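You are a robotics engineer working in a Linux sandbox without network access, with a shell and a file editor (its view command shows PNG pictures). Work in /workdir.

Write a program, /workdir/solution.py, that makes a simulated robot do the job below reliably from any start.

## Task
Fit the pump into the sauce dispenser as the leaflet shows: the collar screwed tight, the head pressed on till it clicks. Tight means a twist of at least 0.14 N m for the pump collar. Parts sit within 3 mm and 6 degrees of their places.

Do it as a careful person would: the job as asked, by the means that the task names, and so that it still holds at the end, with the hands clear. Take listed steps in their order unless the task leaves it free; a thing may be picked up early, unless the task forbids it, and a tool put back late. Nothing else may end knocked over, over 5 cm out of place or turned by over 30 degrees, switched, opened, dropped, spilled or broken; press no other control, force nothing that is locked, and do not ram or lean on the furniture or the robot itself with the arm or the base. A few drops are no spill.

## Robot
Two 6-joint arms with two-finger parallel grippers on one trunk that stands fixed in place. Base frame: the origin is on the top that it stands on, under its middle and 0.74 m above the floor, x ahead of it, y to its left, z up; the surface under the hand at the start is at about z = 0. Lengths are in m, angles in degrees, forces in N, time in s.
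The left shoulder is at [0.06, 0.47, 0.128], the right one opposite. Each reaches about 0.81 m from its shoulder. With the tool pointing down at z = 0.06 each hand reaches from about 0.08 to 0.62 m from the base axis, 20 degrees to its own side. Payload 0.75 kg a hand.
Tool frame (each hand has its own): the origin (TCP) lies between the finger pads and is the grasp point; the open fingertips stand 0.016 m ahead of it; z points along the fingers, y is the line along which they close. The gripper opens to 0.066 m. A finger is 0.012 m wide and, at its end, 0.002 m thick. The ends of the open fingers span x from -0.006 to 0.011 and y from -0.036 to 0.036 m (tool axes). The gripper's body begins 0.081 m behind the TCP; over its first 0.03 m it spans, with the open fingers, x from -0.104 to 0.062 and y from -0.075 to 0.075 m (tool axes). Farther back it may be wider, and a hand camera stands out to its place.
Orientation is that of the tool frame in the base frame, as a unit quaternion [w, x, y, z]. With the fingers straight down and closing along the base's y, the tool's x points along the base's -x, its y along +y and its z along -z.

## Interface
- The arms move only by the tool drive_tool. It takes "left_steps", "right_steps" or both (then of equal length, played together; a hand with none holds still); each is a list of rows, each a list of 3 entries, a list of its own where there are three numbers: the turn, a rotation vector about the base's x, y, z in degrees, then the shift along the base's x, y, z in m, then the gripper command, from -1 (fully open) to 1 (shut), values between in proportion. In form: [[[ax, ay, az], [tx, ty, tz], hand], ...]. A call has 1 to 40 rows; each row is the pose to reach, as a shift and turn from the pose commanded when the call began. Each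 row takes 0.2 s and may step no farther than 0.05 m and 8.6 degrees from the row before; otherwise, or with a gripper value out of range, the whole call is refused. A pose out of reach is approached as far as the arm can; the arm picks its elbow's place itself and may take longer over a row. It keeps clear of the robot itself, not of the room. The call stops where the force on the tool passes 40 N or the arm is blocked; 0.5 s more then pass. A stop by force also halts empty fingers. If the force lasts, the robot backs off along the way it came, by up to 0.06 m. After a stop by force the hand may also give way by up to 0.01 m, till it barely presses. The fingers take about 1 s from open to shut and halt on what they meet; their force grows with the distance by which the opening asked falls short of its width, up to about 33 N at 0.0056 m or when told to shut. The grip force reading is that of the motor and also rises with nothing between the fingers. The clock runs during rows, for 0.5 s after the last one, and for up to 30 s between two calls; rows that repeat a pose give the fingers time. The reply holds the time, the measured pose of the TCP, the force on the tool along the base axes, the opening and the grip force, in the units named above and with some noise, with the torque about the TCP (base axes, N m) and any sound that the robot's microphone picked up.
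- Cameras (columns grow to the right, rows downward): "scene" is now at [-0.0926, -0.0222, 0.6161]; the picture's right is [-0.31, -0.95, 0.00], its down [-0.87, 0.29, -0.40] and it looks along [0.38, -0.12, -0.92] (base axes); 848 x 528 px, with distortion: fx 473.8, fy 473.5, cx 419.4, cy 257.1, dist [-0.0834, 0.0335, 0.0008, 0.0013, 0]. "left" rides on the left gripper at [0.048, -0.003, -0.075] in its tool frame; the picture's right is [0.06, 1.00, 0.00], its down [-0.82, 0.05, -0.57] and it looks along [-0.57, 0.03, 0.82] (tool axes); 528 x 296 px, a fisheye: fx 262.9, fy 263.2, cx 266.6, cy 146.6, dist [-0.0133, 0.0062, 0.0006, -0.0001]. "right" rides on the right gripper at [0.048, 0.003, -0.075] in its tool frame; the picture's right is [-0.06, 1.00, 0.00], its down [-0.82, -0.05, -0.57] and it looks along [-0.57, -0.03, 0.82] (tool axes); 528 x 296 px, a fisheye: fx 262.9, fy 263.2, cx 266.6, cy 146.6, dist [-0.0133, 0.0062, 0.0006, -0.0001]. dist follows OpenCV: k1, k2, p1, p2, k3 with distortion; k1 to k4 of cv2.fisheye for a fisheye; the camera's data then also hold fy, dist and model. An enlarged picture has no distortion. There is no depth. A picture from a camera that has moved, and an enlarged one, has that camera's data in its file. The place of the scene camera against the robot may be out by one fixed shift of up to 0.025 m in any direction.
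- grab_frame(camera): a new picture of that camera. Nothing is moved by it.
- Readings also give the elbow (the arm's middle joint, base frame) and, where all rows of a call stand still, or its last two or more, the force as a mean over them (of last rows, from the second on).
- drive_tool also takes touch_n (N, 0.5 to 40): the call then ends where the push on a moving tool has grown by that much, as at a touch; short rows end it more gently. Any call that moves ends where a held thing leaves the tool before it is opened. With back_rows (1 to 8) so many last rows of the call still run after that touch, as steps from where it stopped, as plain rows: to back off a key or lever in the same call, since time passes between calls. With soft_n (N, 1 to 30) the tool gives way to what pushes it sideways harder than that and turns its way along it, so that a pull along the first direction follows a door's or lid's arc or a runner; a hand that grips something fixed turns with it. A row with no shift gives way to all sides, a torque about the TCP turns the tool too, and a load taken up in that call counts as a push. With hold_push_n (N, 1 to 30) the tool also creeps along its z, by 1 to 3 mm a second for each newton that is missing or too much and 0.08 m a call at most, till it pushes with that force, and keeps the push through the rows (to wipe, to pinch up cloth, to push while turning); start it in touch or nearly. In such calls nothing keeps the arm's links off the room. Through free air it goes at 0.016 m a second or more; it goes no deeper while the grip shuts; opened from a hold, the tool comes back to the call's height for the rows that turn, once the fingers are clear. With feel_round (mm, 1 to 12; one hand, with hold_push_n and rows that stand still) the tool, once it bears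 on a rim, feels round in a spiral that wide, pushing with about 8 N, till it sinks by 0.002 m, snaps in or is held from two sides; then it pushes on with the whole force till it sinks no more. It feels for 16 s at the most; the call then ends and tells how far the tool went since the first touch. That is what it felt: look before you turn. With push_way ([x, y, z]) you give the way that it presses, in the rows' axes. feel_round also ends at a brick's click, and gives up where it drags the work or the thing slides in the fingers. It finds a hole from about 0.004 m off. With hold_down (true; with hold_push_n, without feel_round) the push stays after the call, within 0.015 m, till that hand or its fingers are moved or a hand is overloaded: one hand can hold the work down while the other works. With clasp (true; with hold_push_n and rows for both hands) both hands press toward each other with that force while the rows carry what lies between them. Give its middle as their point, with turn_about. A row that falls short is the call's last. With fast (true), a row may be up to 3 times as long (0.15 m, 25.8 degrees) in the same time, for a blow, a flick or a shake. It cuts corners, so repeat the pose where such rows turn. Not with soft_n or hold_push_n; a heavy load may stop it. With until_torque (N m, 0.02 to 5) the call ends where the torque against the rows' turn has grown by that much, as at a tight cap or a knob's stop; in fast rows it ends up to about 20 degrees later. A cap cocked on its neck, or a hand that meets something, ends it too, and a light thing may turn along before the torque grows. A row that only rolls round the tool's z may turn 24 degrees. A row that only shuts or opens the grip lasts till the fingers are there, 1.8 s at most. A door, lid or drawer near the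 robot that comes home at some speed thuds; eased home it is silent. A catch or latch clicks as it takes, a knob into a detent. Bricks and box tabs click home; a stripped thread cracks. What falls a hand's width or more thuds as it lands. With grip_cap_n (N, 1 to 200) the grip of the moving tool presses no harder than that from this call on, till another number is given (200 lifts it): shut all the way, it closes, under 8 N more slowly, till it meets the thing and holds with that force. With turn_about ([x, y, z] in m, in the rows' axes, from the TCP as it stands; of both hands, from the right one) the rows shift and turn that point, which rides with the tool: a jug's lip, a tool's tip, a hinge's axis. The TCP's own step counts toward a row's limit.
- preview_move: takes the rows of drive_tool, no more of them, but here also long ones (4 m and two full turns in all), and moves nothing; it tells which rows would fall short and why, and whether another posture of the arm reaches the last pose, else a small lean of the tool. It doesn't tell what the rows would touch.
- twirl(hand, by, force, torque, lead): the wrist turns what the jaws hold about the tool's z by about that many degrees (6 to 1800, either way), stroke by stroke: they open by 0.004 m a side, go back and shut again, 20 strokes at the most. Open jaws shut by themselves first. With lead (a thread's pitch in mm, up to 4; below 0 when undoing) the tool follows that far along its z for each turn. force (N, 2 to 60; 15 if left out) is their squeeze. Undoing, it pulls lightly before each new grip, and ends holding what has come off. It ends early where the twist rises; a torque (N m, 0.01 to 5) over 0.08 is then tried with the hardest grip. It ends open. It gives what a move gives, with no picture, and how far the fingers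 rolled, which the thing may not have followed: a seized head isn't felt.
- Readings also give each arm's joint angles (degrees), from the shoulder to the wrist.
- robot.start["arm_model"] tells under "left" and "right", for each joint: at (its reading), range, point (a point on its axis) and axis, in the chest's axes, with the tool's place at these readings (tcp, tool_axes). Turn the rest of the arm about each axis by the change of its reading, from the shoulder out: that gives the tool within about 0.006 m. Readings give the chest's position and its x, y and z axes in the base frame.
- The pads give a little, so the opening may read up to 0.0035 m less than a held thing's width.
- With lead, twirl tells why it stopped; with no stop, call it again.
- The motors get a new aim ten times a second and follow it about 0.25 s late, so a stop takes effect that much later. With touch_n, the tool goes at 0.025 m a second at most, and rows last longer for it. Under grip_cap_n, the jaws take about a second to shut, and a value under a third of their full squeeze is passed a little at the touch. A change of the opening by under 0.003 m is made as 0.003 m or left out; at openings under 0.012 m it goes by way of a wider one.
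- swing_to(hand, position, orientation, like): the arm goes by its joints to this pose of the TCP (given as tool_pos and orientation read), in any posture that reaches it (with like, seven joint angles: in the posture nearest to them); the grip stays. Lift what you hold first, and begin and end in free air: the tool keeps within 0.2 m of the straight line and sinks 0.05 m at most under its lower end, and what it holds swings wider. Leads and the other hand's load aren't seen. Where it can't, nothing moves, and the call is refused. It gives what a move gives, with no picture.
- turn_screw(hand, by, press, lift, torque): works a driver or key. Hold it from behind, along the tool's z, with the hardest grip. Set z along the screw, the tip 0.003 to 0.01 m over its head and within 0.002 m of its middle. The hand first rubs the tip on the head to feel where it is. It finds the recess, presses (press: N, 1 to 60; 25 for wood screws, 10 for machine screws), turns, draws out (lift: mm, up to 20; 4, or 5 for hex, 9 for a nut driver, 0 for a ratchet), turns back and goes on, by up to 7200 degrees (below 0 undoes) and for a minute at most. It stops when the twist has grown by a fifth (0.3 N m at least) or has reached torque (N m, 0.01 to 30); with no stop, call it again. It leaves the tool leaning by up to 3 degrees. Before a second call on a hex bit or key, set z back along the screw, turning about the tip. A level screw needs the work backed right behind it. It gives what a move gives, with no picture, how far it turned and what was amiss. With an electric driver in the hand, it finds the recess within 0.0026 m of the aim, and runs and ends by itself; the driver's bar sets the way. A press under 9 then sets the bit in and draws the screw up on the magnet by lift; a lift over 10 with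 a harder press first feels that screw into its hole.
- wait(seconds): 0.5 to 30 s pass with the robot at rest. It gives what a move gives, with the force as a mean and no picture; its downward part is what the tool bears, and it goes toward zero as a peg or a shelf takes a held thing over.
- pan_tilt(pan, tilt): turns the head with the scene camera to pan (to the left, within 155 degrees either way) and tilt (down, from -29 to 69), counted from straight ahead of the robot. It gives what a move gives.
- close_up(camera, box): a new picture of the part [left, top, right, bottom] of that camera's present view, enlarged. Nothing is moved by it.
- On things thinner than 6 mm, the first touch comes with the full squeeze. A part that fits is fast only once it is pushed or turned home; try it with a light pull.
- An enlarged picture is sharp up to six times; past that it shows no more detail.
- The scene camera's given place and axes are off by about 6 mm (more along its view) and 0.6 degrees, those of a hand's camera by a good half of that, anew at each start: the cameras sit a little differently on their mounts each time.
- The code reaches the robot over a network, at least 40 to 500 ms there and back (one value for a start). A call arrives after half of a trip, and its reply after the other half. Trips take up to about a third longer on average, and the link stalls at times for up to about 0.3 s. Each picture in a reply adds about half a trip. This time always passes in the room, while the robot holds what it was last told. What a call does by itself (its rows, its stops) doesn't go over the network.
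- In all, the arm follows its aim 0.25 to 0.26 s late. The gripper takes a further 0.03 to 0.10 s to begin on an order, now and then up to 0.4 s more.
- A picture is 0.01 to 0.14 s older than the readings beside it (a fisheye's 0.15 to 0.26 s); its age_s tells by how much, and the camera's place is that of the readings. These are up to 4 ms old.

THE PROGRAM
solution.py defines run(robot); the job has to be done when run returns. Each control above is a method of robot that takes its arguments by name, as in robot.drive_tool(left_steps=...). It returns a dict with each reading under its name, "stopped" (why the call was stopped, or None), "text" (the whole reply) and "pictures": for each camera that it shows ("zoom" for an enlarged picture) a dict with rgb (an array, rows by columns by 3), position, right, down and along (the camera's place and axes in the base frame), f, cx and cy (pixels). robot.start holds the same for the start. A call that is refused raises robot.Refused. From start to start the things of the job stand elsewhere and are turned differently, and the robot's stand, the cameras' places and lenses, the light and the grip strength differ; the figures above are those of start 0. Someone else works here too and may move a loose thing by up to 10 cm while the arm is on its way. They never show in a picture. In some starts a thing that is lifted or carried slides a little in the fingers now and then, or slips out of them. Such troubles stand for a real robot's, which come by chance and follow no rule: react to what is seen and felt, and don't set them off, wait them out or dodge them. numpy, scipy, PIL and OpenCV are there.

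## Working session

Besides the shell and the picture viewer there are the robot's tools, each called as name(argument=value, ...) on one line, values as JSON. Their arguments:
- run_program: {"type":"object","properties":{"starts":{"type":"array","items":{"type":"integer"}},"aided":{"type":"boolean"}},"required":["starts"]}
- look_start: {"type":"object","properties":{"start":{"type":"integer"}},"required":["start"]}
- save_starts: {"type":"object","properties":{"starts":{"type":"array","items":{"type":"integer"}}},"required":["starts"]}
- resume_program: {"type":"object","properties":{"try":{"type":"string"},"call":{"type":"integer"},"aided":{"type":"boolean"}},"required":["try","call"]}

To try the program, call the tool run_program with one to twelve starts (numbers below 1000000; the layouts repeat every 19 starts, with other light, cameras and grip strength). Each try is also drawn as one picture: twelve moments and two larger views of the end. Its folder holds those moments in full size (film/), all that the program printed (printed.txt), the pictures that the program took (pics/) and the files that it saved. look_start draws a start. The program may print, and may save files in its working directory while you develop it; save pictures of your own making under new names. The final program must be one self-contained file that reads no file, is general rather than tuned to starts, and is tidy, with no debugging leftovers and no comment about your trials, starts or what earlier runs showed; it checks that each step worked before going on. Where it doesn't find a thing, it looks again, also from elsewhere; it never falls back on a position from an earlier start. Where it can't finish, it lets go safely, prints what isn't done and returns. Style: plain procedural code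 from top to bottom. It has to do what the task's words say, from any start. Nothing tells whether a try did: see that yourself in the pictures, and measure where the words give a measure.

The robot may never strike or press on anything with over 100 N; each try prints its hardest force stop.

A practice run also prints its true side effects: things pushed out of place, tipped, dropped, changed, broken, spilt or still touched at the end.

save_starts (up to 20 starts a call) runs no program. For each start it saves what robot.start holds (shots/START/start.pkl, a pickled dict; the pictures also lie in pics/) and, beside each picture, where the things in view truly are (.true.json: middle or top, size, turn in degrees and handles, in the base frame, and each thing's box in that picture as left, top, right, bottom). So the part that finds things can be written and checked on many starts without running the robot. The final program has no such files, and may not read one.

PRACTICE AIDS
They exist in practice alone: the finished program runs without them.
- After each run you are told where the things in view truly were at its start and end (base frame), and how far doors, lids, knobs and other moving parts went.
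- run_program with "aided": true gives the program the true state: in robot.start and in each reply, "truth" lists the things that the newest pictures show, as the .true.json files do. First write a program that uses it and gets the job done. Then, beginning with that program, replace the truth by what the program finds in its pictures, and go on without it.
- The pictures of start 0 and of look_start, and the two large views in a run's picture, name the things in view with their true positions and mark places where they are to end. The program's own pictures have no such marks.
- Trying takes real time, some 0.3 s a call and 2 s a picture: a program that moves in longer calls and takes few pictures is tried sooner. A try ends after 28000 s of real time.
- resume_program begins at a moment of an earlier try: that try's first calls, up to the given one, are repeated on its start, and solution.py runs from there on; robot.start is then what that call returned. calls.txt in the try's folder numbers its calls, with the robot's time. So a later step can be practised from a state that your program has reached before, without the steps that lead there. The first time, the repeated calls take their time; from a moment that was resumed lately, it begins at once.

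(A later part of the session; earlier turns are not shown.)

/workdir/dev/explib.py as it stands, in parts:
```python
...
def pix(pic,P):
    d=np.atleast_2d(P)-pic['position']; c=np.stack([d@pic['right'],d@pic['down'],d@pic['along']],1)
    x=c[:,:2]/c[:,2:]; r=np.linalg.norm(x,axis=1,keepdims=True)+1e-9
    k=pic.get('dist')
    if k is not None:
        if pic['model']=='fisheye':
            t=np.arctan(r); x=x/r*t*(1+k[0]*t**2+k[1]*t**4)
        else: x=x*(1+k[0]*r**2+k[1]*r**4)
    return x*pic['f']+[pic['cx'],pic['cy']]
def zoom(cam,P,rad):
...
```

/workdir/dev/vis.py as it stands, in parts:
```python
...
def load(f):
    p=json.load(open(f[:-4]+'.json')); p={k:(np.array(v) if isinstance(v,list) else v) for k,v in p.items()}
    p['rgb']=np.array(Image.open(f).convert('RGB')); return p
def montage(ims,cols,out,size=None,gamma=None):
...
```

View /workdir/pics/z.png

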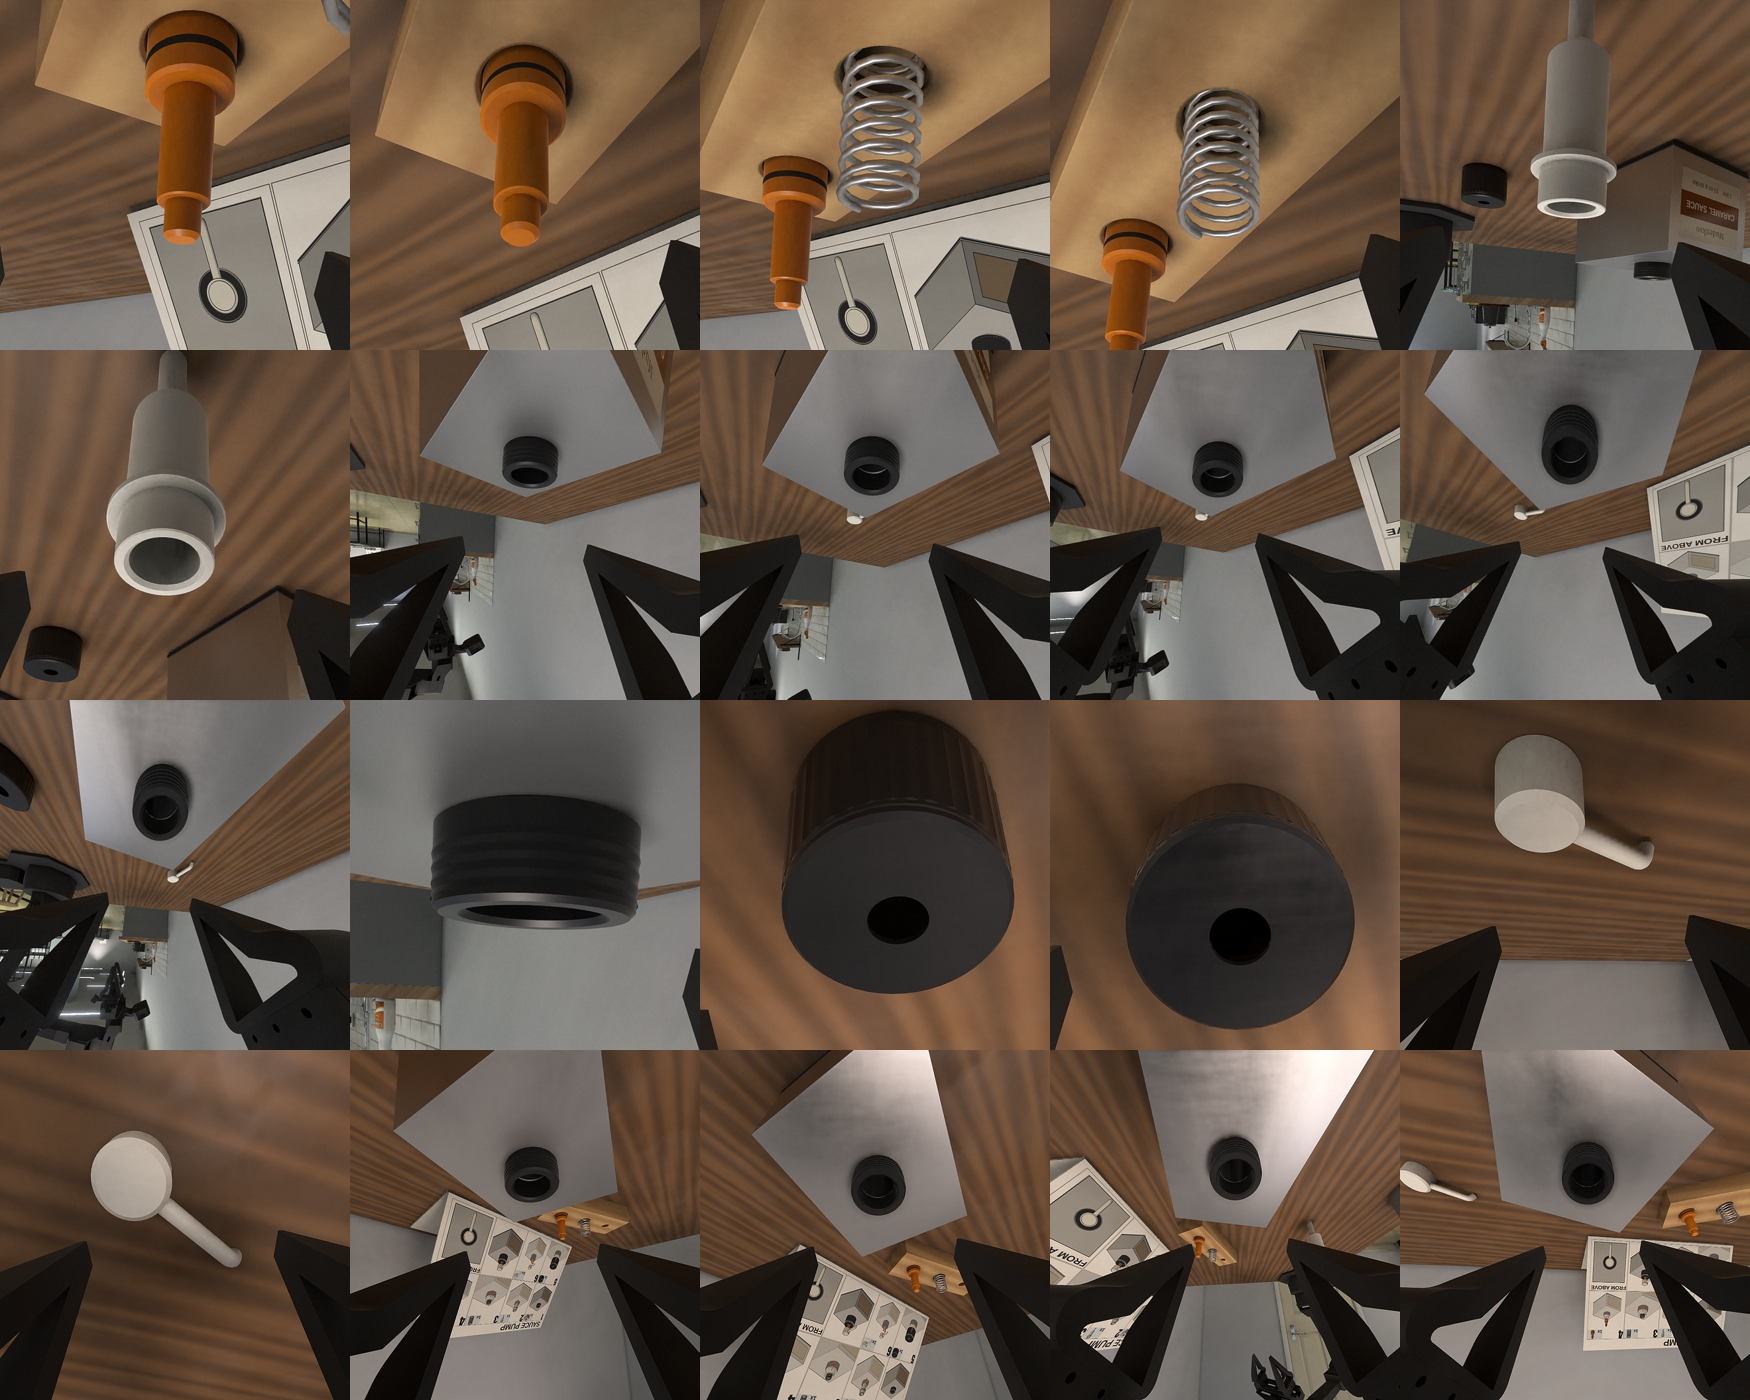

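```bash
cd /workdir; cat > dev/fit0.py <<'EOF'
import numpy as np, cv2
from scipy.spatial.transform import Rotation
MM=0.001
def unit(v): return v/(np.linalg.norm(v,axis=-1,keepdims=True)+1e-12)
def frame(p,R=np.eye(3)):
    T=np.eye(4); T[:3,:3]=R; T[:3,3]=p; return T
def turn(v): return Rotation.from_rotvec(v,degrees=True).as_matrix()
def rotvec(R): return Rotation.from_matrix(R).as_rotvec(degrees=True)
def apply(T,P): return P@T[:3,:3].T+T[:3,3]
inv=np.linalg.inv
def prepare(pic):
    im=np.sqrt(pic['rgb'].astype(np.float32)/255+0.01)
    im=cv2.GaussianBlur(im,(0,0),1.0)
    gx=cv2.Sobel(im,cv2.CV_32F,1,0,scale=0.125); gy=cv2.Sobel(im,cv2.CV_32F,0,1,scale=0.125)
    xx,yy,xy=(gx*gx).sum(2),(gy*gy).sum(2),(gx*gy).sum(2)
    pic['grad']=np.dstack([gx,gy]); pic['noise']=float(np.sqrt(np.median(xx+yy)))*2.5+0.001
    pic['T']=frame(pic['position'],Rotation.from_matrix(np.column_stack([pic['right'],pic['down'],pic['along']])).as_matrix())
    return pic
def project(pic,P):
    c=(P-pic['T'][:3,3])@pic['T'][:3,:3]
    return c[...,:2]/np.maximum(c[...,2:],1e-3)*pic['f']+[pic['cx'],pic['cy']]
def hidden(shape,P,eye):
    D=eye-P; D=np.where(np.abs(D)<1e-9,1e-9,D); out=np.zeros(len(P),bool); e=0.15
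    for ri,ro,z0,z1 in shape.get('tubes',()):
        a,b=(z0+e-P[:,2])/D[:,2],(z1-e-P[:,2])/D[:,2]
        lo,hi=np.clip(np.minimum(a,b),0,1),np.clip(np.maximum(a,b),0,1)
        t=np.clip(-(P[:,:2]*D[:,:2]).sum(1)/(D[:,:2]**2).sum(1),lo,hi)
        r=[np.linalg.norm(P[:,:2]+s[:,None]*D[:,:2],axis=1) for s in (t,lo,hi)]
        out|=(hi>lo)&(r[0]<ro-e)&(np.maximum(r[1],r[2])>ri+e)
    for c0,c1 in shape.get('boxes',()):
        a,b=(np.add(c0,e)-P)/D,(np.subtract(c1,e)-P)/D
        out|=np.maximum(np.minimum(a,b).max(1),0)<np.minimum(np.maximum(a,b).min(1),1)
    return out
def curves(shape,eye,step):
    P,D,I=[],[],[]
    for k,(r,z) in enumerate(shape.get('rings',())):
        a=np.linspace(0,2*np.pi,int(6.28*r/step)+6,endpoint=False)
        P.append(np.column_stack([r*np.cos(a),r*np.sin(a),a*0+z])); D.append(np.column_stack([-np.sin(a),np.cos(a),a*0])); I.append(('ring',k))
    rods=[((0,0,z0),(0,0,z1),ro) for ri,ro,z0,z1 in shape.get('tubes',())]+list(shape.get('rods',()))
    lines=[(a,b,('line',k)) for k,(a,b) in enumerate(shape.get('lines',()))]
    for k,(a,b,r) in enumerate(rods):
        a,b=np.array(a,float),np.array(b,float); u=unit(b-a); v=eye-a; v=v-u*(v@u); d=np.linalg.norm(v)
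        if d>r*1.02:
            for s in (1,-1):
                o=r*(v/d*r/d+s*np.cross(u,v/d)*np.sqrt(1-(r/d)**2)); lines.append((a+o,b+o,('rod',k)))
    for a,b,k in lines:
        a,b=np.array(a,float),np.array(b,float); n=int(np.linalg.norm(b-a)/step)+1
        P.append(a+np.outer((np.arange(n)+0.5)/n,b-a)); D.append(np.tile(unit(b-a),(n,1))); I.append(k)
    ids=[i for i,p in zip(I,P) for _ in p]
    return np.vstack(P),np.vstack(D),ids
def outline(shape,T,pic):
    eye=apply(inv(T),pic['T'][:3,3])/MM
    P,D,ids=curves(shape,eye,shape['step'])
    ok=~hidden(shape,P,eye)
    P,D=apply(T,P*MM),D@T[:3,:3].T
    uv=project(pic,P); t=unit(project(pic,P+D*1e-4)-uv); H,W=pic['rgb'].shape[:2]
    ok&=(uv[:,0]>3)&(uv[:,0]<W-4)&(uv[:,1]>3)&(uv[:,1]<H-4)
    return P[ok],uv[ok],np.column_stack([-t[:,1],t[:,0]])[ok],[i for i,o in zip(ids,ok) if o]
def edges(pic,uv,n,reach):
    s=np.arange(-reach-0.5,reach+0.51,0.5); t=np.column_stack([n[:,1],-n[:,0]]); g=0
    for k in (-1.5,0,1.5):
        m=((uv+k*t)[:,None]+s[None,:,None]*n[:,None]).astype(np.float32)
        g=g+np.dstack([cv2.remap(np.ascontiguousarray(pic['grad'][...,j:j+3]),m[...,0],m[...,1],cv2.INTER_LINEAR) for j in (0,3)])/3
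    gn=np.linalg.norm(g[...,:3]*n[:,None,:1]+g[...,3:]*n[:,None,1:],axis=2)
    gt=np.linalg.norm(g[...,:3]*t[:,None,:1]+g[...,3:]*t[:,None,1:],axis=2)
    w=np.clip((gn**2-3*gt**2)/(gn**2+gt**2+pic['noise']**2),0,1)[:,1:-1]
    a,b,c=gn[:,:-2],gn[:,1:-1],gn[:,2:]
    w=w*((b>=a)&(b>c))
    i=np.argmax(w*b**0.25*np.exp(-(s[1:-1]/reach)**2),1); j=np.arange(len(i))
    a,b,c=a[j,i],b[j,i],c[j,i]
    return s[1:-1][i]+0.25*(a-c)/np.minimum(a-2*b+c,-1e-9)*(w[j,i]>0),w[j,i]
def fit(shape,T,pics,sig=(0.02,0.02,0.02,10,10,10),reaches=(12,8,5,3,2,2)):
    T0=T; T=T.copy(); prior=1/np.r_[sig[:3],np.radians(sig[3:])]
    for reach in reaches:
        A,b,w=[],[],[]
        for pic in pics:
            P,uv,n,_=outline(shape,T,pic)
            if len(P)<3: continue
            d,ww=edges(pic,uv,n,reach)
            J=np.column_stack([((project(pic,P+e*1e-5)-uv)*n).sum(1)/1e-5 for e in np.eye(3)])
            A.append(np.hstack([J,np.cross(P-T[:3,3],J)])); b.append(d); w.append(ww)
        if not A: return T,0,None
        A,b,w=np.vstack(A),np.concatenate(b),np.concatenate(w)
        off=np.r_[T0[:3,3]-T[:3,3],np.radians(rotvec(T0[:3,:3]@T[:3,:3].T))]
        x=np.zeros(6)
        for sc in (reach,reach/2,reach/3,reach/4,reach/4):
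            k=w/(1+((b-A@x)/sc)**2)**2*0.25
            Hs=A.T@(A*k[:,None])+np.diag(prior**2)
            x=np.linalg.solve(Hs,A.T@(k*b)+prior**2*off)
        T=frame(T[:3,3]+x[:3],turn(np.degrees(x[3:]))@T[:3,:3])
    return T,float(np.mean(w*np.exp(-((b-A@x)/1.0)**2))),Hs
def draw(shape,T,pic,im=None,col=(0,255,0),gamma=0.6):
    im=(255*(pic['rgb']/255.)**gamma).astype(np.uint8) if im is None else im
    for u in outline(shape,T,pic)[1]: im[int(round(u[1])),int(round(u[0]))]=col; im[int(round(u[1])),int(round(u[0]))+1]=col
    return im
def search(shape,T,pic,span,step,zs=(0,)):
    im=cv2.GaussianBlur(pic['grad'],(0,0),1.0); gx,gy=im[...,:3],im[...,3:]
    xx,yy,xy=(gx*gx).sum(2),(gy*gy).sum(2),(gx*gy).sum(2); den=xx+yy+pic['noise']**2
    A=cv2.GaussianBlur((xx-yy)/den,(0,0),1.5); B=cv2.GaussianBlur(2*xy/den,(0,0),1.5)
    P,uv,n,_=outline(shape,T,pic); k=max(1,len(P)//200); P,n=P[::k],n[::k]
    g=np.arange(-span,span+1e-9,step); G=np.array(np.meshgrid(g,g,zs)).reshape(3,-1).T
    u=np.round(project(pic,P[None]+G[:,None])).astype(int); H,W=A.shape
    x,y=np.clip(u[...,0],0,W-1),np.clip(u[...,1],0,H-1)
    s=((A[y,x]*(n[:,0]**2-n[:,1]**2)+B[y,x]*2*n[:,0]*n[:,1])*((x==u[...,0])&(y==u[...,1]))).mean(1)
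    i=s.argmax(); return frame(T[:3,3]+G[i],T[:3,:3]),s[i]
def rect(w,l,z,y=0):
    c=[(-w/2,-l/2+y,z),(w/2,-l/2+y,z),(w/2,l/2+y,z),(-w/2,l/2+y,z)]
    return [(c[i],c[(i+1)%4]) for i in range(4)]
EOF
cat > dev/m1.py <<'EOF'
from dev.vis import *
from dev.fit0 import *
from scipy.optimize import least_squares
def disp(w,l,h,y,rn):
    return dict(step=2,lines=rect(w,l,h,y),boxes=[((-w/2,-l/2+y,0),(w/2,l/2+y,h))],tubes=[(15,rn,h,119)],rings=[(rn,h),(rn-1,120),(15.5,119)])
sets=[('runs/003_start12/pics/007_zoom.png',(0.157,-0.085),86),('runs/005_start4/pics/001_zoom.png',(0.322,-0.124),-54),('runs/005_start14/pics/001_zoom.png',(0.354,-0.116),165)]
fs=sorted(glob.glob('runs/005_start4/pics/*zoom.png'))[13:16]
sets+=[(f,(0.322,-0.124),-54) for f in fs]
ims=[]
for f,c,yaw in sets:
    p=prepare(load(f)); sh=disp(120,150,100,0,21.5); sh2=dict(sh,rings=[],tubes=[])
    T=frame([*c,0],turn([0,0,yaw])); T,s=search(sh2,T,p,0.03,0.002,zs=np.arange(-0.02,0.021,0.005)); T,q,_=fit(sh2,T,[p],reaches=(30,20,12,8,5,3,2,2))
    print(f,s,q,(T[:3,3]-[*c,0])*1e3,rotvec(T[:3,:3]@turn([0,0,-yaw])))
    ims.append(draw(sh,T,p))
montage(ims,3,'pics/z.png',size=(640,528))
EOF
python3 -m dev.m1
```

```text
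runs/003_start12/pics/007_zoom.png 0.6917161110618032 0.795137028811375 [-22.9427  -4.3168  11.9144] [0.1002 3.0425 0.245 ]
runs/005_start4/pics/001_zoom.png 0.6393466797523463 0.9092268506632923 [-24.5694  21.1587  22.8599] [-0.014  -0.3685  0.1154]
runs/005_start14/pics/001_zoom.png 0.5407647431091073 0.8525064461700311 [ 1.0231 17.7719  6.2655] [-0.2473 -2.5127  0.9002]
runs/005_start4/pics/027_zoom.png 0.5730914185280414 0.5871546575166423 [-2.5999 -7.0632  9.9107] [-4.3258 -0.6735  0.0052]
runs/005_start4/pics/030_zoom.png 0.5148919607597676 0.5954522347938491 [ 4.6149 -3.5142 11.1873] [-4.4119 -4.1142 -0.706 ]
runs/005_start4/pics/032_zoom.png 0.5576232838748437 0.5881629386420046 [ 9.5168  1.9699 10.3245] [-1.5698 -4.6695 -0.9048]
```

View /workdir/pics/z.png

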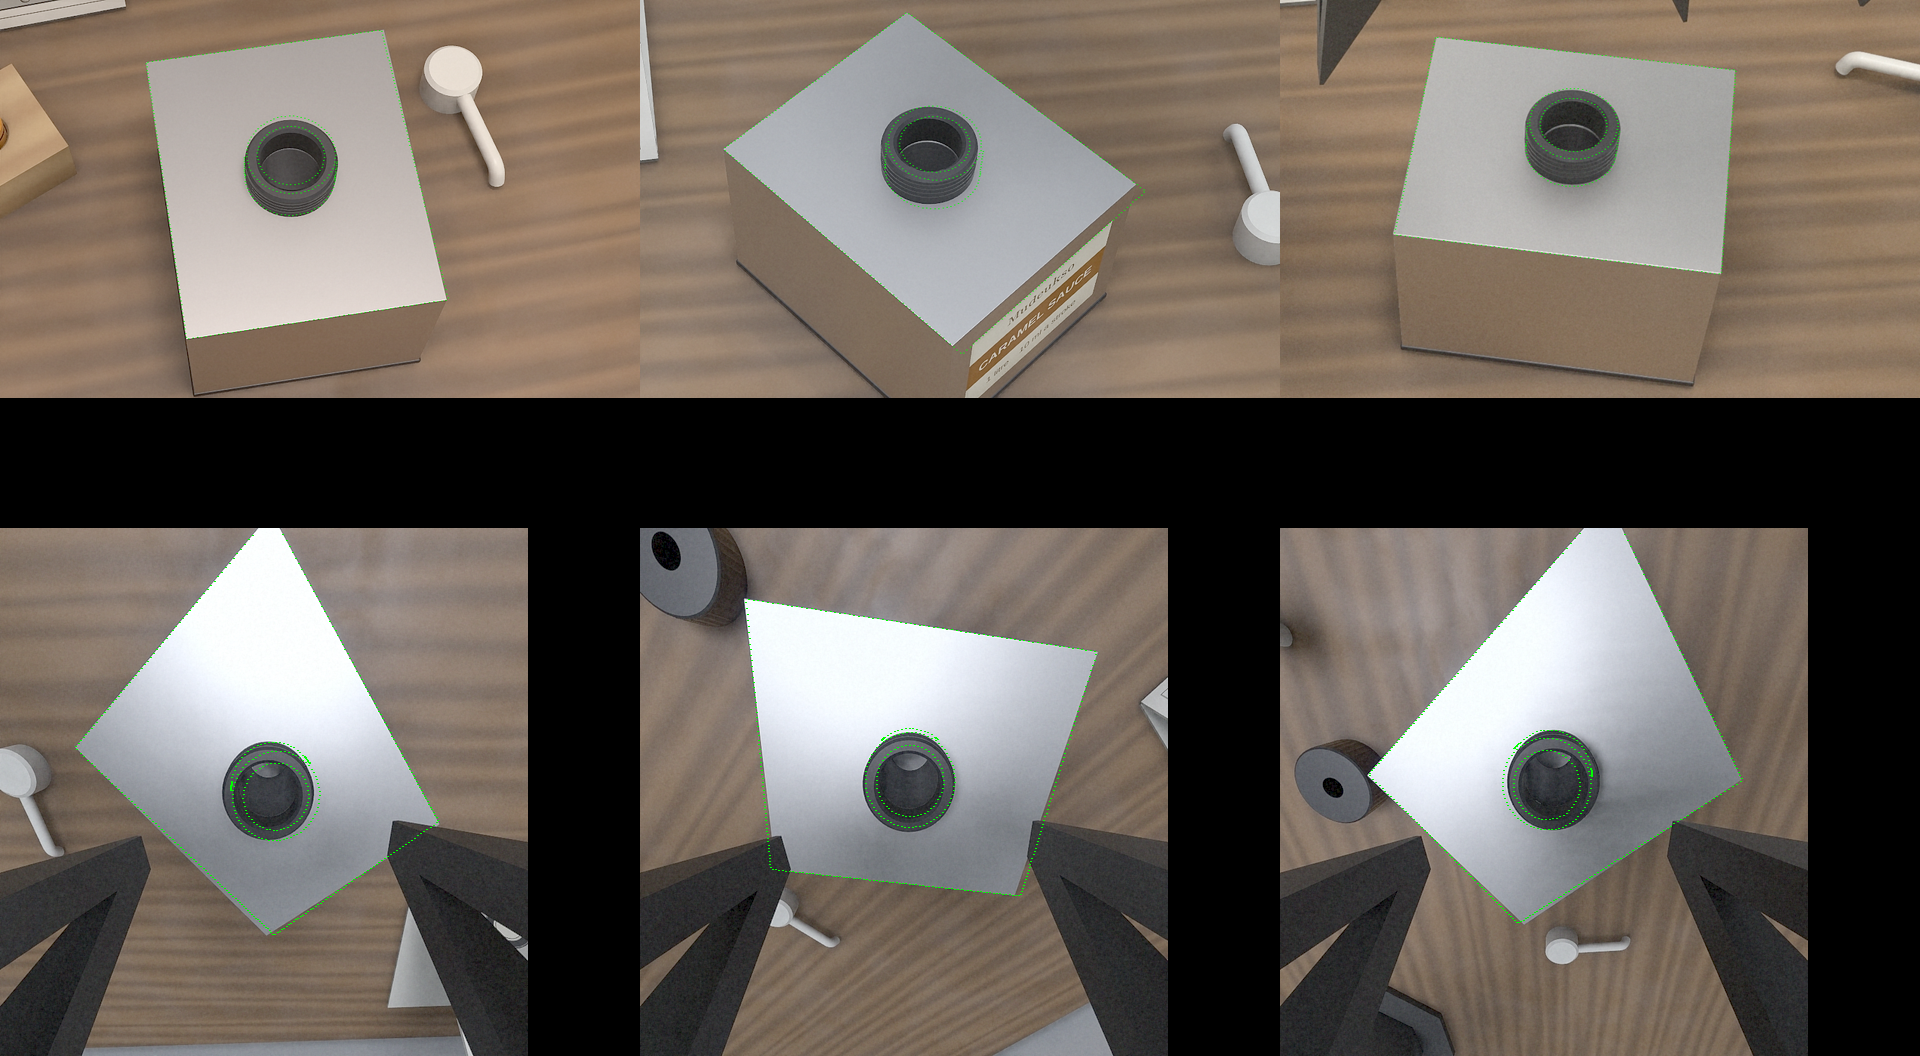

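```bash
cd /workdir; cat > dev/bundle.py <<'EOF'
from dev.vis import *
from dev.fit0 import *
def bundle(make,par,free,views,reaches=(8,6,4,3,2,2,2),sig=(0.05,0.05,0.05,20,20,20),psig=2.0):
    par=dict(par); par0=dict(par); nf=len(free)
    for reach in reaches:
        rows=[];bs=[];ws=[]
        sh=make(**par)
        for vi,(pic,T) in enumerate(views):
            eye=apply(inv(T),pic['T'][:3,3])/MM
            P0,D,ids=curves(sh,eye,sh['step']); ok=~hidden(sh,P0,eye)
            P=apply(T,P0*MM); uv=project(pic,P); t=unit(project(pic,P+D@T[:3,:3].T*1e-4)-uv); H,W=pic['rgb'].shape[:2]
            ok&=(uv[:,0]>3)&(uv[:,0]<W-4)&(uv[:,1]>3)&(uv[:,1]<H-4)
            n=np.column_stack([-t[:,1],t[:,0]])[ok]; P=P[ok]; uv=uv[ok]
            d,w=edges(pic,uv,n,reach)
            J=np.column_stack([((project(pic,P+e*1e-5)-uv)*n).sum(1)/1e-5 for e in np.eye(3)])
            A=np.zeros((len(P),nf+6*len(views))); A[:,nf+6*vi:nf+6*vi+6]=np.hstack([J,np.cross(P-T[:3,3],J)])
            for k,name in enumerate(free):
                for e in (1e-4,-1e-4):
                    P1=curves(make(**dict(par,**{name:par[name]+e})),eye,sh['step'])[0]
                    if len(P1)==len(P0):
                        A[:,k]=((project(pic,apply(T,P1[ok]*MM))-uv)*n).sum(1)/e; break
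            rows.append(A);bs.append(d);ws.append(w)
        A,b,w=np.vstack(rows),np.concatenate(bs),np.concatenate(ws)
        pr=np.r_[np.ones(nf)/psig,np.tile(1/np.r_[sig[:3],np.radians(sig[3:])],len(views))]; x=np.zeros(A.shape[1])
        for sc in (reach,reach/2,reach/3,reach/3):
            k=w/(1+((b-A@x)/sc)**2)**2*0.25; Hs=A.T@(A*k[:,None])+np.diag(pr**2); x=np.linalg.solve(Hs,A.T@(k*b))
        for k,name in enumerate(free): par[name]+=x[k]
        for vi,(pic,T) in enumerate(views):
            y=x[nf+6*vi:nf+6*vi+6]; views[vi]=(pic,frame(T[:3,3]+y[:3],turn(np.degrees(y[3:]))@T[:3,:3]))
    sd=np.sqrt(np.diag(np.linalg.inv(Hs)))
    print(' '.join(f'{n}={par[n]:.2f}({sd[k]:.2f})' for k,n in enumerate(free)),'q',np.mean(w*np.exp(-(b-A@x)**2)))
    return par
def crop(im,pic,sh,T,size=500,pad=15):
    uv=outline(sh,T,pic)[1]; a=np.maximum(uv.min(0)-pad,0).astype(int); b=(uv.max(0)+pad).astype(int)
    im=(255*(pic['rgb']/255.)**0.6).astype(np.uint8)[a[1]:b[1],a[0]:b[0]]; k=size/max(im.shape[:2])
    im=cv2.resize(im,None,fx=k,fy=k,interpolation=cv2.INTER_CUBIC)
    for u in ((uv-a+0.5)*k-0.5).round().astype(int): im[u[1]:u[1]+2,u[0]:u[0]+2]=(0,255,0)
    return im
EOF
cat > dev/m1.py <<'EOF'
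from dev.bundle import *
def disp(w,l,h,y,rn,rt,rb,zb,zt,bw,bl,bz):
    return dict(step=2.013,lines=rect(w,l,h,y)+rect(bw,bl,bz,y),boxes=[((-w/2,-l/2+y,0),(w/2,l/2+y,h)),((-bw/2,-bl/2+y,0),(bw/2,bl/2+y,bz))],tubes=[(rb,rn,h,zt)],rings=[(rn,h),(rt,zt),(rb,zb)])
par=dict(w=120,l=146,h=100,y=0,rn=21.5,rt=21.4,rb=15.5,zb=119,zt=119,bw=124,bl=150,bz=3)
sets=[('runs/003_start12/pics/007_zoom.png',(0.157,-0.085),86),('runs/005_start4/pics/001_zoom.png',(0.322,-0.124),-54),('runs/005_start14/pics/001_zoom.png',(0.354,-0.116),165)]
sets+=[(f,(0.322,-0.124),-54) for f in sorted(glob.glob('runs/005_start4/pics/*zoom.png'))[13:]]
sets+=[(f,(0.354,-0.116),165) for f in sorted(glob.glob('runs/005_start14/pics/*zoom.png'))[13:]]
sets+=[(f'runs/006_start14/pics/{k:03d}_zoom.png',(0.354,-0.116),165) for k in (33,36,39,43,46,75,79,82,86)]
views=[]
for f,c,yaw in sets:
    p=prepare(load(f)); sh=disp(**par); sh2=dict(sh,lines=sh['lines'][:4])
    T=frame([*c,0],turn([0,0,yaw])); T,s=search(sh2,T,p,0.03,0.002,zs=np.arange(-0.02,0.021,0.005)); T,q,_=fit(sh2,T,[p],sig=(0.03,0.03,0.03,10,10,10),reaches=(30,20,12,8,5,3))
    views.append((p,T))
par=bundle(disp,par,[k for k in par if k not in('w','h')],views)
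ims=[]
for (f,c,yaw),(p,T) in zip(sets,views):
    sh=disp(**par); q=fit(sh,T,[p],reaches=(2,))[1]
    n=apply(T,np.array([0,0,0.12]))
    print(f[5:],'%.2f'%q,((n-[*c,0.12])*1e3).round(1),rotvec(T[:3,:3]@turn([0,0,-yaw])).round(2))
    ims.append(crop(None,p,sh,T,450))
montage([ims[i] for i in (0,1,2,4,17,19,22,24)],4,'pics/z.png')
EOF
python3 -m dev.m1
```

```text
l=145.16(0.07) y=0.01(0.05) rn=21.27(0.04) rt=21.37(0.03) rb=16.13(0.03) zb=117.59(0.11) zt=116.28(0.09) bw=121.29(0.40) bl=147.04(0.40) bz=3.01(0.49) q 0.849242192021669
003_start12/pics/007_zoom.png 0.91 [-19.2  -4.3  13.6] [-0.3  -0.18  0.22]
005_start4/pics/001_zoom.png 0.88 [-22.5  22.7  22.1] [-0.19 -0.3   0.04]
005_start14/pics/001_zoom.png 0.80 [-16.7  20.9  22.8] [ 0.08 -0.2   0.69]
005_start4/pics/027_zoom.png 0.87 [-5.4 -1.6 13.4] [-0.64 -1.26 -0.49]
005_start4/pics/030_zoom.png 0.84 [-2.7  3.7 13.4] [-0.77 -1.48 -0.67]
005_start4/pics/032_zoom.png 0.85 [ 3.1  5.8 13.4] [-1.09 -1.5  -0.5 ]
005_start4/pics/035_zoom.png 0.88 [-3.6 -7.1 13.6] [-0.63 -0.9  -0.52]
005_start4/pics/037_zoom.png 0.88 [  1.8 -10.2  12.1] [-0.94 -0.7  -0.27]
005_start4/pics/040_zoom.png 0.79 [-5.8 -0.6 12.2] [-0.62 -1.24 -0.25]
005_start4/pics/042_zoom.png 0.92 [-4.4 -3.2 16.1] [-0.54 -1.21 -1.06]
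005_start14/pics/027_zoom.png 0.86 [2.4 2.9 8.1] [-0.52 -1.16 -0.11]
005_start14/pics/029_zoom.png 0.90 [3.6 0.4 7.9] [-0.76 -1.2  -0.33]
005_start14/pics/032_zoom.png 0.84 [ 3.6 -2.2  7.8] [-0.93 -1.16 -0.34]
005_start14/pics/035_zoom.png 0.87 [-0.7  1.9  7.6] [-0.5  -0.89 -0.  ]
005_start14/pics/037_zoom.png 0.85 [-2.7  0.3  7.3] [-0.58 -0.63 -0.05]
005_start14/pics/040_zoom.png 0.80 [1.3 2.5 6.8] [-0.53 -1.1  -0.24]
005_start14/pics/042_zoom.png 0.91 [ 2.3  1.5 11.5] [-0.43 -1.08 -0.55]
006_start14/pics/033_zoom.png 0.79 [-0.7  7.   1.9] [ 0.53 -0.33  0.37]
006_start14/pics/036_zoom.png 0.81 [-4.1  5.3  3.4] [ 0.36  0.17 -0.26]
006_start14/pics/039_zoom.png 0.79 [-3.   4.8  2.8] [ 0.4   0.27 -0.28]
006_start14/pics/043_zoom.png 0.82 [-3.7  3.2  2.1] [ 0.79  0.51 -0.32]
006_start14/pics/046_zoom.png 0.83 [-1.7  3.7  4.6] [-0.25 -0.05 -0.7 ]
006_start14/pics/075_zoom.png 0.84 [-5.4  1.9  7.9] [-0.19 -0.2   0.69]
006_start14/pics/079_zoom.png 0.85 [-1.8  1.3  9. ] [-0.45 -0.51  0.17]
006_start14/pics/082_zoom.png 0.81 [-4.3 -0.6  5.9] [-0.79 -0.25  0.54]
006_start14/pics/086_zoom.png 0.85 [0.6 5.2 9.5] [ 0.13 -0.77  0.27]
```

View /workdir/pics/z.png

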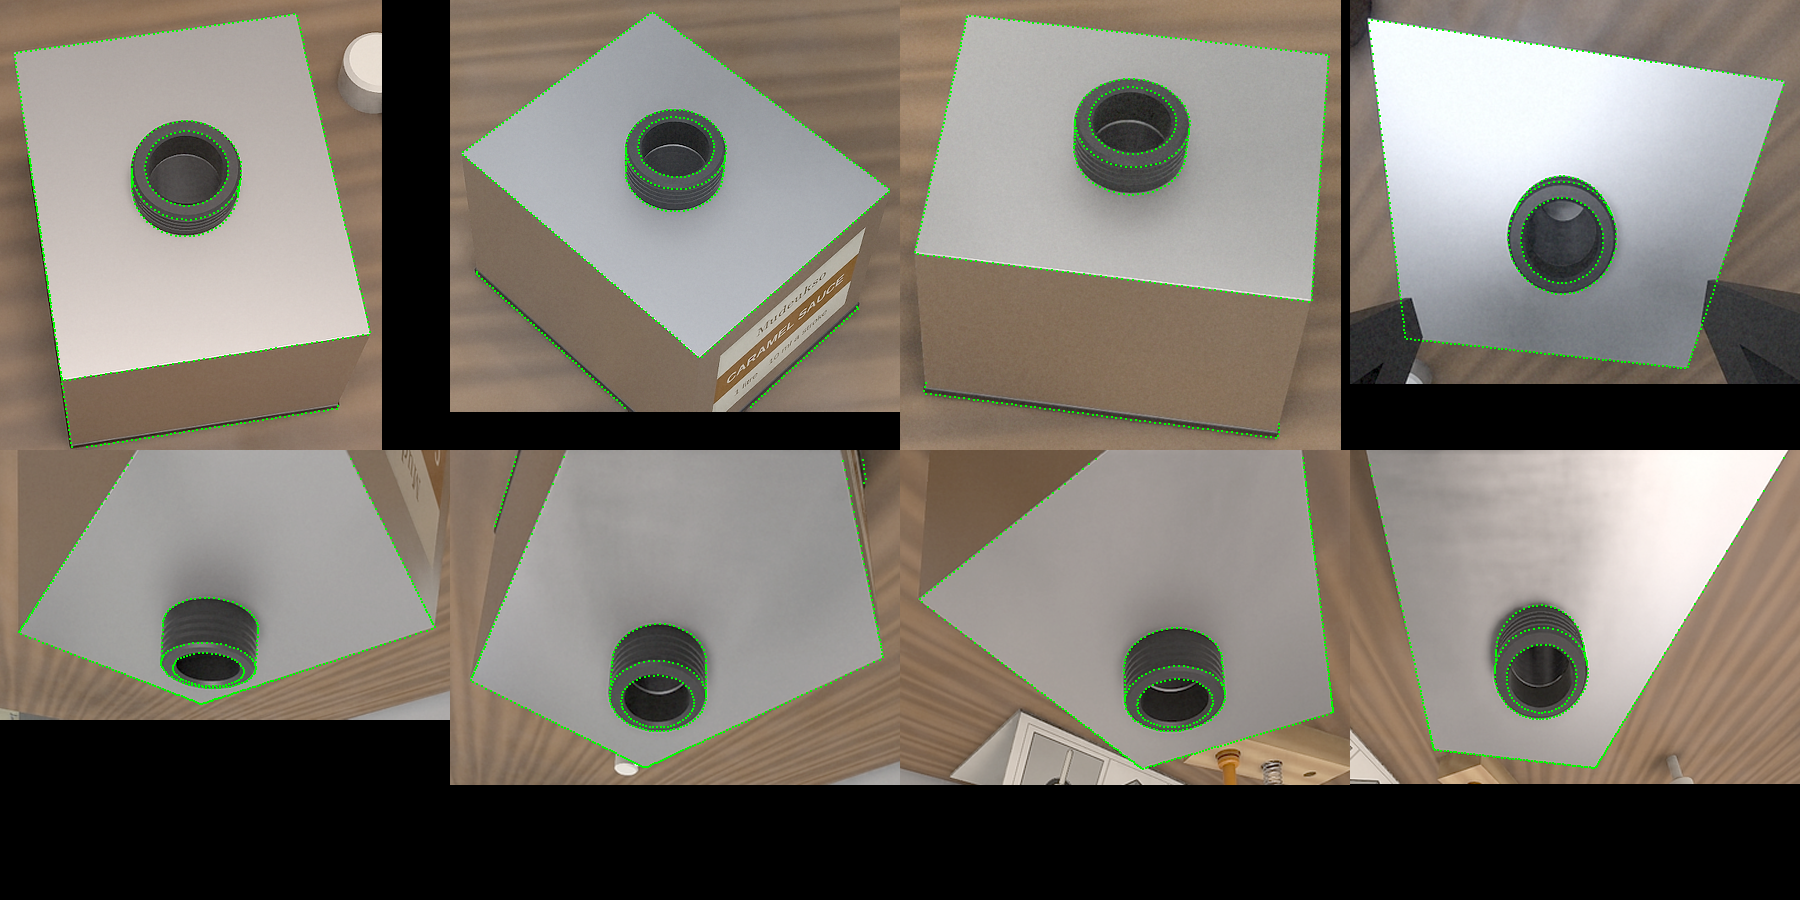

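```bash
cd /workdir; cat > dev/m2.py <<'EOF'
from dev.bundle import *
def barrel(rt,z1,z1b,rb,z2,z3,rf,rs,H,rso,ri,zi,rc):
    return dict(step=1.013,tubes=[(0,rt,0,z1),(0,rb,z1b,z2),(0,rf,z2,z3),(ri,rs,z3,H-0.5)],rings=[(rt,0),(rb,z1b),(rf,z2),(rf,z3),(rso,H),(rc,H),(ri,zi)])
def plunger(rp,zo0,zo1,zp,rs,zs,rt,zt,H,rtt):
    return dict(step=0.713,tubes=[(0,rp,10,zp),(0,rs,zp,zs),(0,rt,zs,zt)],rings=[(rp,zo0),(rp,zo1),(rp,zp),(rs,zs),(rt,zt),(rtt,H)])
def collar(r,rt,zt,rh,H,rb):
    return dict(step=1.013,tubes=[(rh,r,0,zt),(rh,rt-1,zt,H)],rings=[(rb,0),(rt,zt),(rh,H)])
def head(r,zc,rt,H,rs,zs0,zs1,y1):
    return dict(step=1.013,tubes=[(0,r,0,zc),(0,rt,zc,H)],rings=[(r,0),(r,zc),(rt,H)],rods=[((0,-20,zs0),(0,-y1,zs1),rs)])
def block(w,l,h,rh,rh2):
    ring=lambda x,r:[((x+r*np.cos(a),r*np.sin(a),h),(x+r*np.cos(a+0.2),r*np.sin(a+0.2),h)) for a in np.arange(0,6.2,0.2)]
    return dict(step=3.013,lines=rect(l,w,h)+ring(-60,rh),boxes=[((-l/2,-w/2,0),(l/2,w/2,h))])
A='runs/006_start14/pics/%03d_zoom.png'; B='runs/005_start4/pics/%03d_zoom.png'; C='runs/003_start12/pics/%03d_zoom.png'; D='runs/005_start14/pics/%03d_zoom.png'
off={A:np.zeros(3),B:np.array([-0.022,0.022,0.005]),C:np.array([-0.016,-0.004,0]),D:np.array([-0.015,0.02,0.005])}
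jobs=[(barrel,dict(rt=6.5,z1=36,z1b=38,rb=14.5,z2=95,z3=98,rf=20,rs=16,H=112,rso=16,ri=11.7,zi=111,rc=12.8),('rf','H'),[(A,24,(0.179,0.088,0),0),(A,28,(0.179,0.088,0),0),(B,2,(0.147,-0.048,0),0),(D,2,(0.179,0.088,0),0),(C,5,(0.059,0.182,0),0)]),
(plunger,dict(rp=11,zo0=13,zo1=15,zp=21,rs=6,zs=50,rt=4.3,zt=57,H=58,rtt=3.3),('rp','H'),[(A,6,(0.445,0.079,0.026),0),(A,10,(0.445,0.079,0.026),0),(A,14,(0.445,0.079,0.026),0),(B,4,(0.299,0.153,0.026),0),(D,4,(0.445,0.079,0.026),0)]),
(collar,dict(r=26.3,rt=26,zt=37,rh=7,H=38,rb=26.3),('r','H'),[(A,57,(0.16,-0.19,0),0),(A,60,(0.16,-0.19,0),0),(B,5,(0.163,-0.137,0),0),(C,8,(0.077,-0.329,0),0)]),
(head,dict(r=17,zc=22,rt=14.5,H=24,rs=4.5,zs0=16,zs1=15,y1=58),('r','y1','H'),[(A,67,(0.459,-0.338,0),154),(A,70,(0.459,-0.338,0),154),(B,6,(0.349,-0.313,0),90),(D,6,(0.459,-0.338,0),154)])]
ims=[]
for make,par,fixed,vs in jobs:
    views=[]
    for F,k,c,yaw in vs:
        p=prepare(load(F%k)); sh=make(**par); c=np.array(c)+off[F]
        if make is head: c=c-turn([0,0,yaw])@[0,-0.0275,0]
        T=frame(c,turn([0,0,yaw])); T,s=search(sh,T,p,0.02,0.0007,zs=np.arange(-0.016,0.02,0.004)); T,q,_=fit(sh,T,[p],sig=(0.01,0.01,0.01,0.3,0.3,2),reaches=(12,8,5,3))
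        views.append((p,T))
    par=bundle(make,par,[k for k in par if k not in fixed],views,reaches=(12,10,8,8,6,6,4,3,2,2),sig=(0.02,0.02,0.02,0.1,0.1,1))
    for (p,T),v in zip(views,vs):
        print(np.round(fit(make(**par),T,[p],reaches=(2,))[1],2),T[:3,3],T[:3,2])
    ims+=[crop(None,p,make(**par),T,440) for p,T in views[:3]]
montage(ims,4,'pics/z.png')
EOF
python3 -m dev.m2
```

```text
rt=6.04(0.04) z1=36.00(2.00) z1b=43.84(0.16) rb=14.76(0.03) z2=94.86(0.08) z3=94.86(0.08) rs=16.01(0.05) rso=15.96(0.03) ri=11.42(0.04) zi=110.70(0.09) rc=12.94(0.04) q 0.7891263332426882
0.78 [ 0.1803  0.0901 -0.003 ] [-0.0089  0.0003  1.    ]
0.78 [ 0.1755  0.0897 -0.0017] [0.0026 0.0014 1.    ]
0.81 [ 0.1368 -0.0293  0.003 ] [-0.0084  0.0047  1.    ]
0.77 [0.1751 0.1056 0.0049] [-0.0055 -0.0046  1.    ]
0.8 [ 0.0466  0.1748 -0.0043] [-0.0052 -0.0009  1.    ]
zo0=14.19(0.12) zo1=16.10(0.12) zp=21.14(0.10) rs=6.42(0.02) zs=48.61(0.07) rt=4.48(0.03) zt=56.80(0.07) rtt=3.27(0.05) q 0.6947788302917415
0.69 [0.4449 0.0825 0.0243] [-0.0029 -0.0052  1.    ]
0.72 [0.4418 0.0811 0.0253] [0.0039 0.002  1.    ]
0.65 [0.4447 0.0828 0.0236] [-0.0053 -0.0035  1.    ]
0.75 [0.2844 0.1706 0.034 ] [-0.0093  0.003   1.    ]
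0.65 [0.4374 0.0979 0.0341] [-0.0008 -0.0025  1.    ]
rt=25.97(0.03) zt=36.80(0.08) rh=6.99(0.03) rb=25.96(2.00) q 0.6980012832184852
0.84 [ 0.156  -0.1857  0.0036] [-0.0051 -0.0056  1.    ]
0.79 [ 0.1579 -0.1851  0.0028] [-0.0116  0.001   0.9999]
0.45 [ 0.154  -0.1185  0.0003] [0.0159 0.0004 0.9999]
0.82 [ 0.0632 -0.3314  0.0068] [-0.0027  0.0099  0.9999]
zc=21.34(0.08) rt=14.49(0.04) rs=4.52(0.03) zs0=15.76(0.24) zs1=12.61(0.60) q 0.7513183797020478
0.73 [ 0.4481 -0.3563  0.0013] [-0.0037  0.0053  1.    ]
0.85 [ 0.449  -0.3593  0.0005] [-0.0061  0.0077  1.    ]
0.81 [ 0.312  -0.2938  0.0052] [-0.0058  0.0065  1.    ]
0.66 [ 0.4459 -0.3437  0.0036] [-0.0043  0.0021  1.    ]
```

View /workdir/pics/z.png

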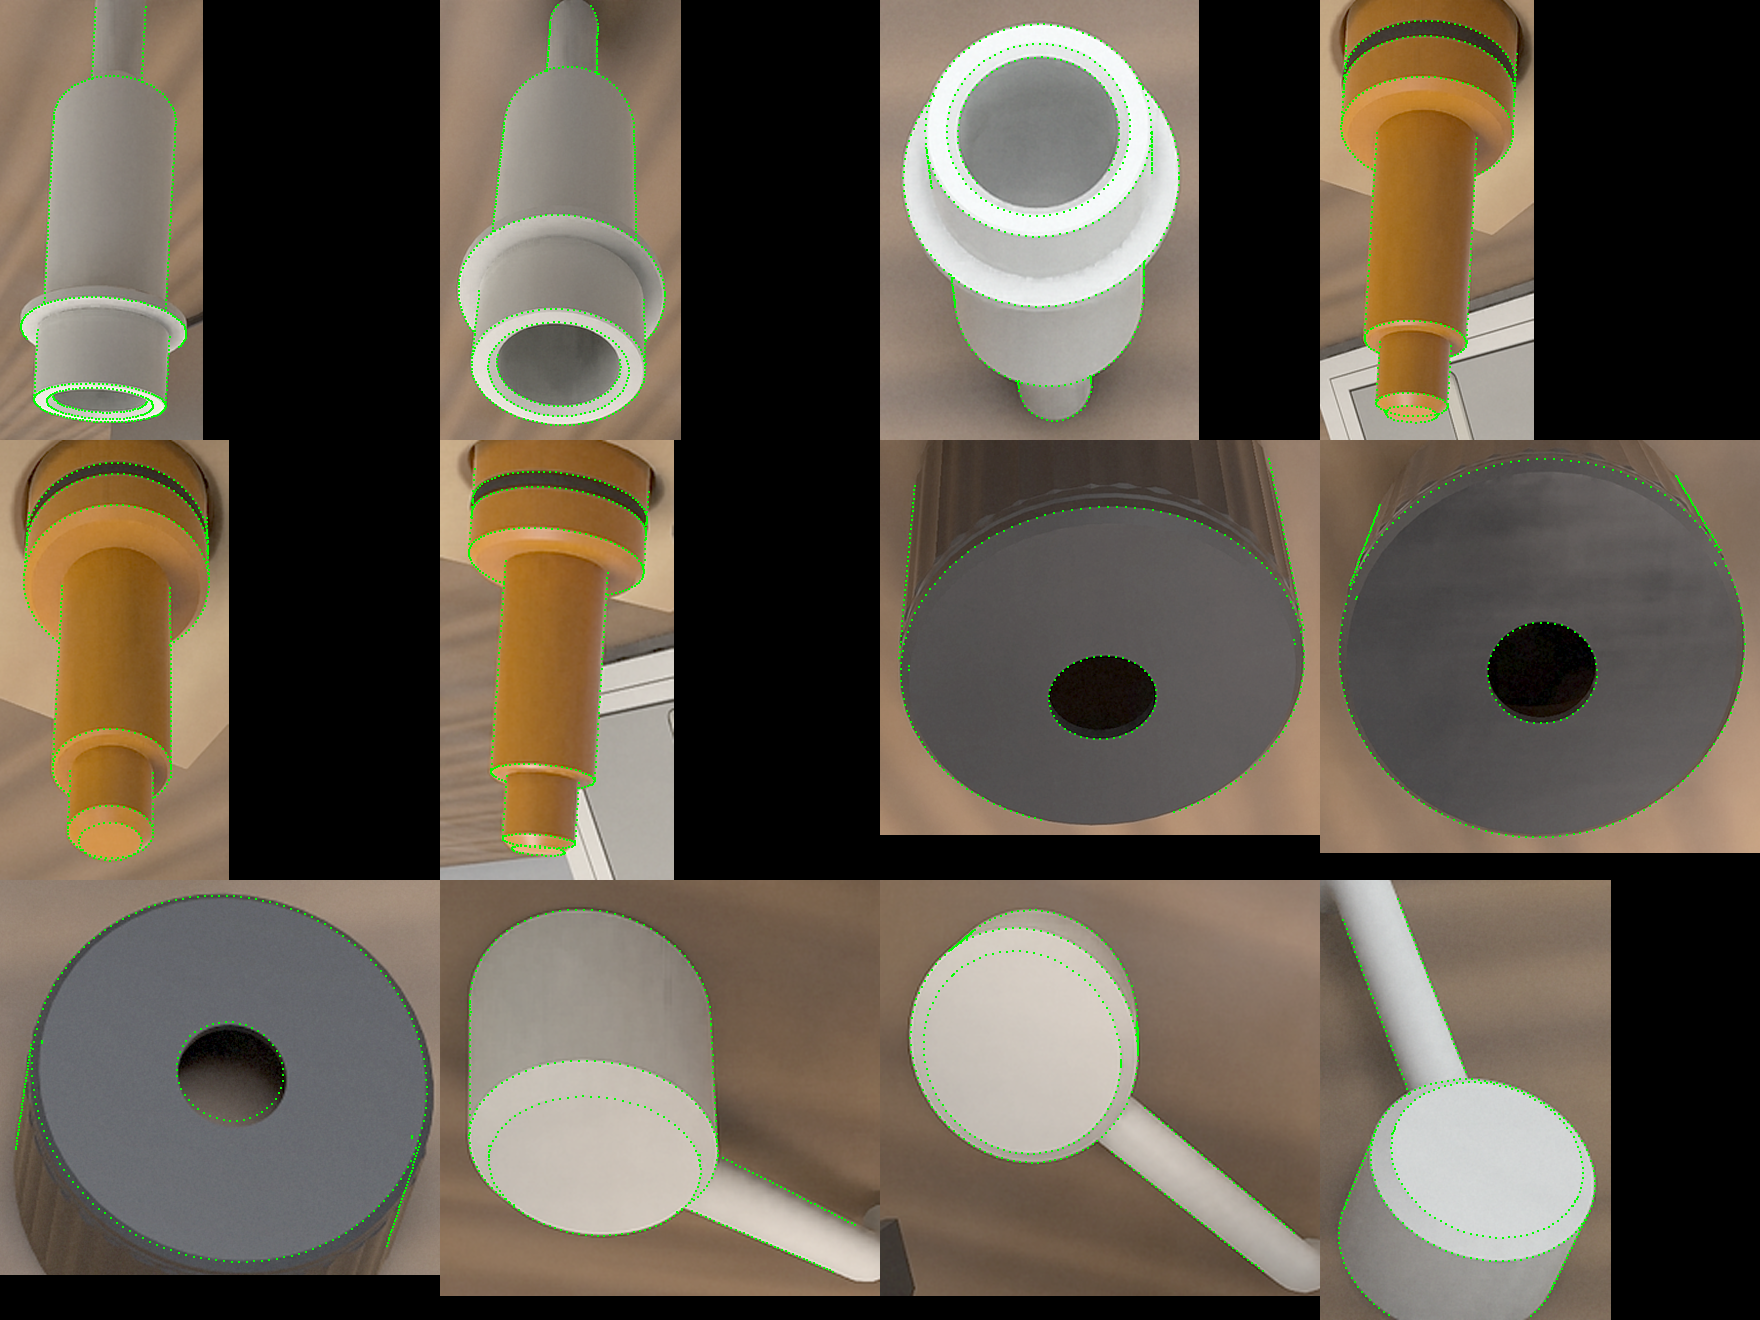

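```bash
cd /workdir; python3 -c "
from dev.vis import *
a=load('runs/006_start14/pics/014_zoom.png')['rgb'][40:340,170:370]
a=cv2.resize(a,None,fx=2,fy=2,interpolation=cv2.INTER_CUBIC)
b=load('runs/006_start14/pics/036_zoom.png')['rgb']
c=load('runs/005_start4/pics/030_zoom.png')['rgb']
montage([a,b,c],3,'pics/z.png',gamma=0.5)
"
```

```text
(no output)
```

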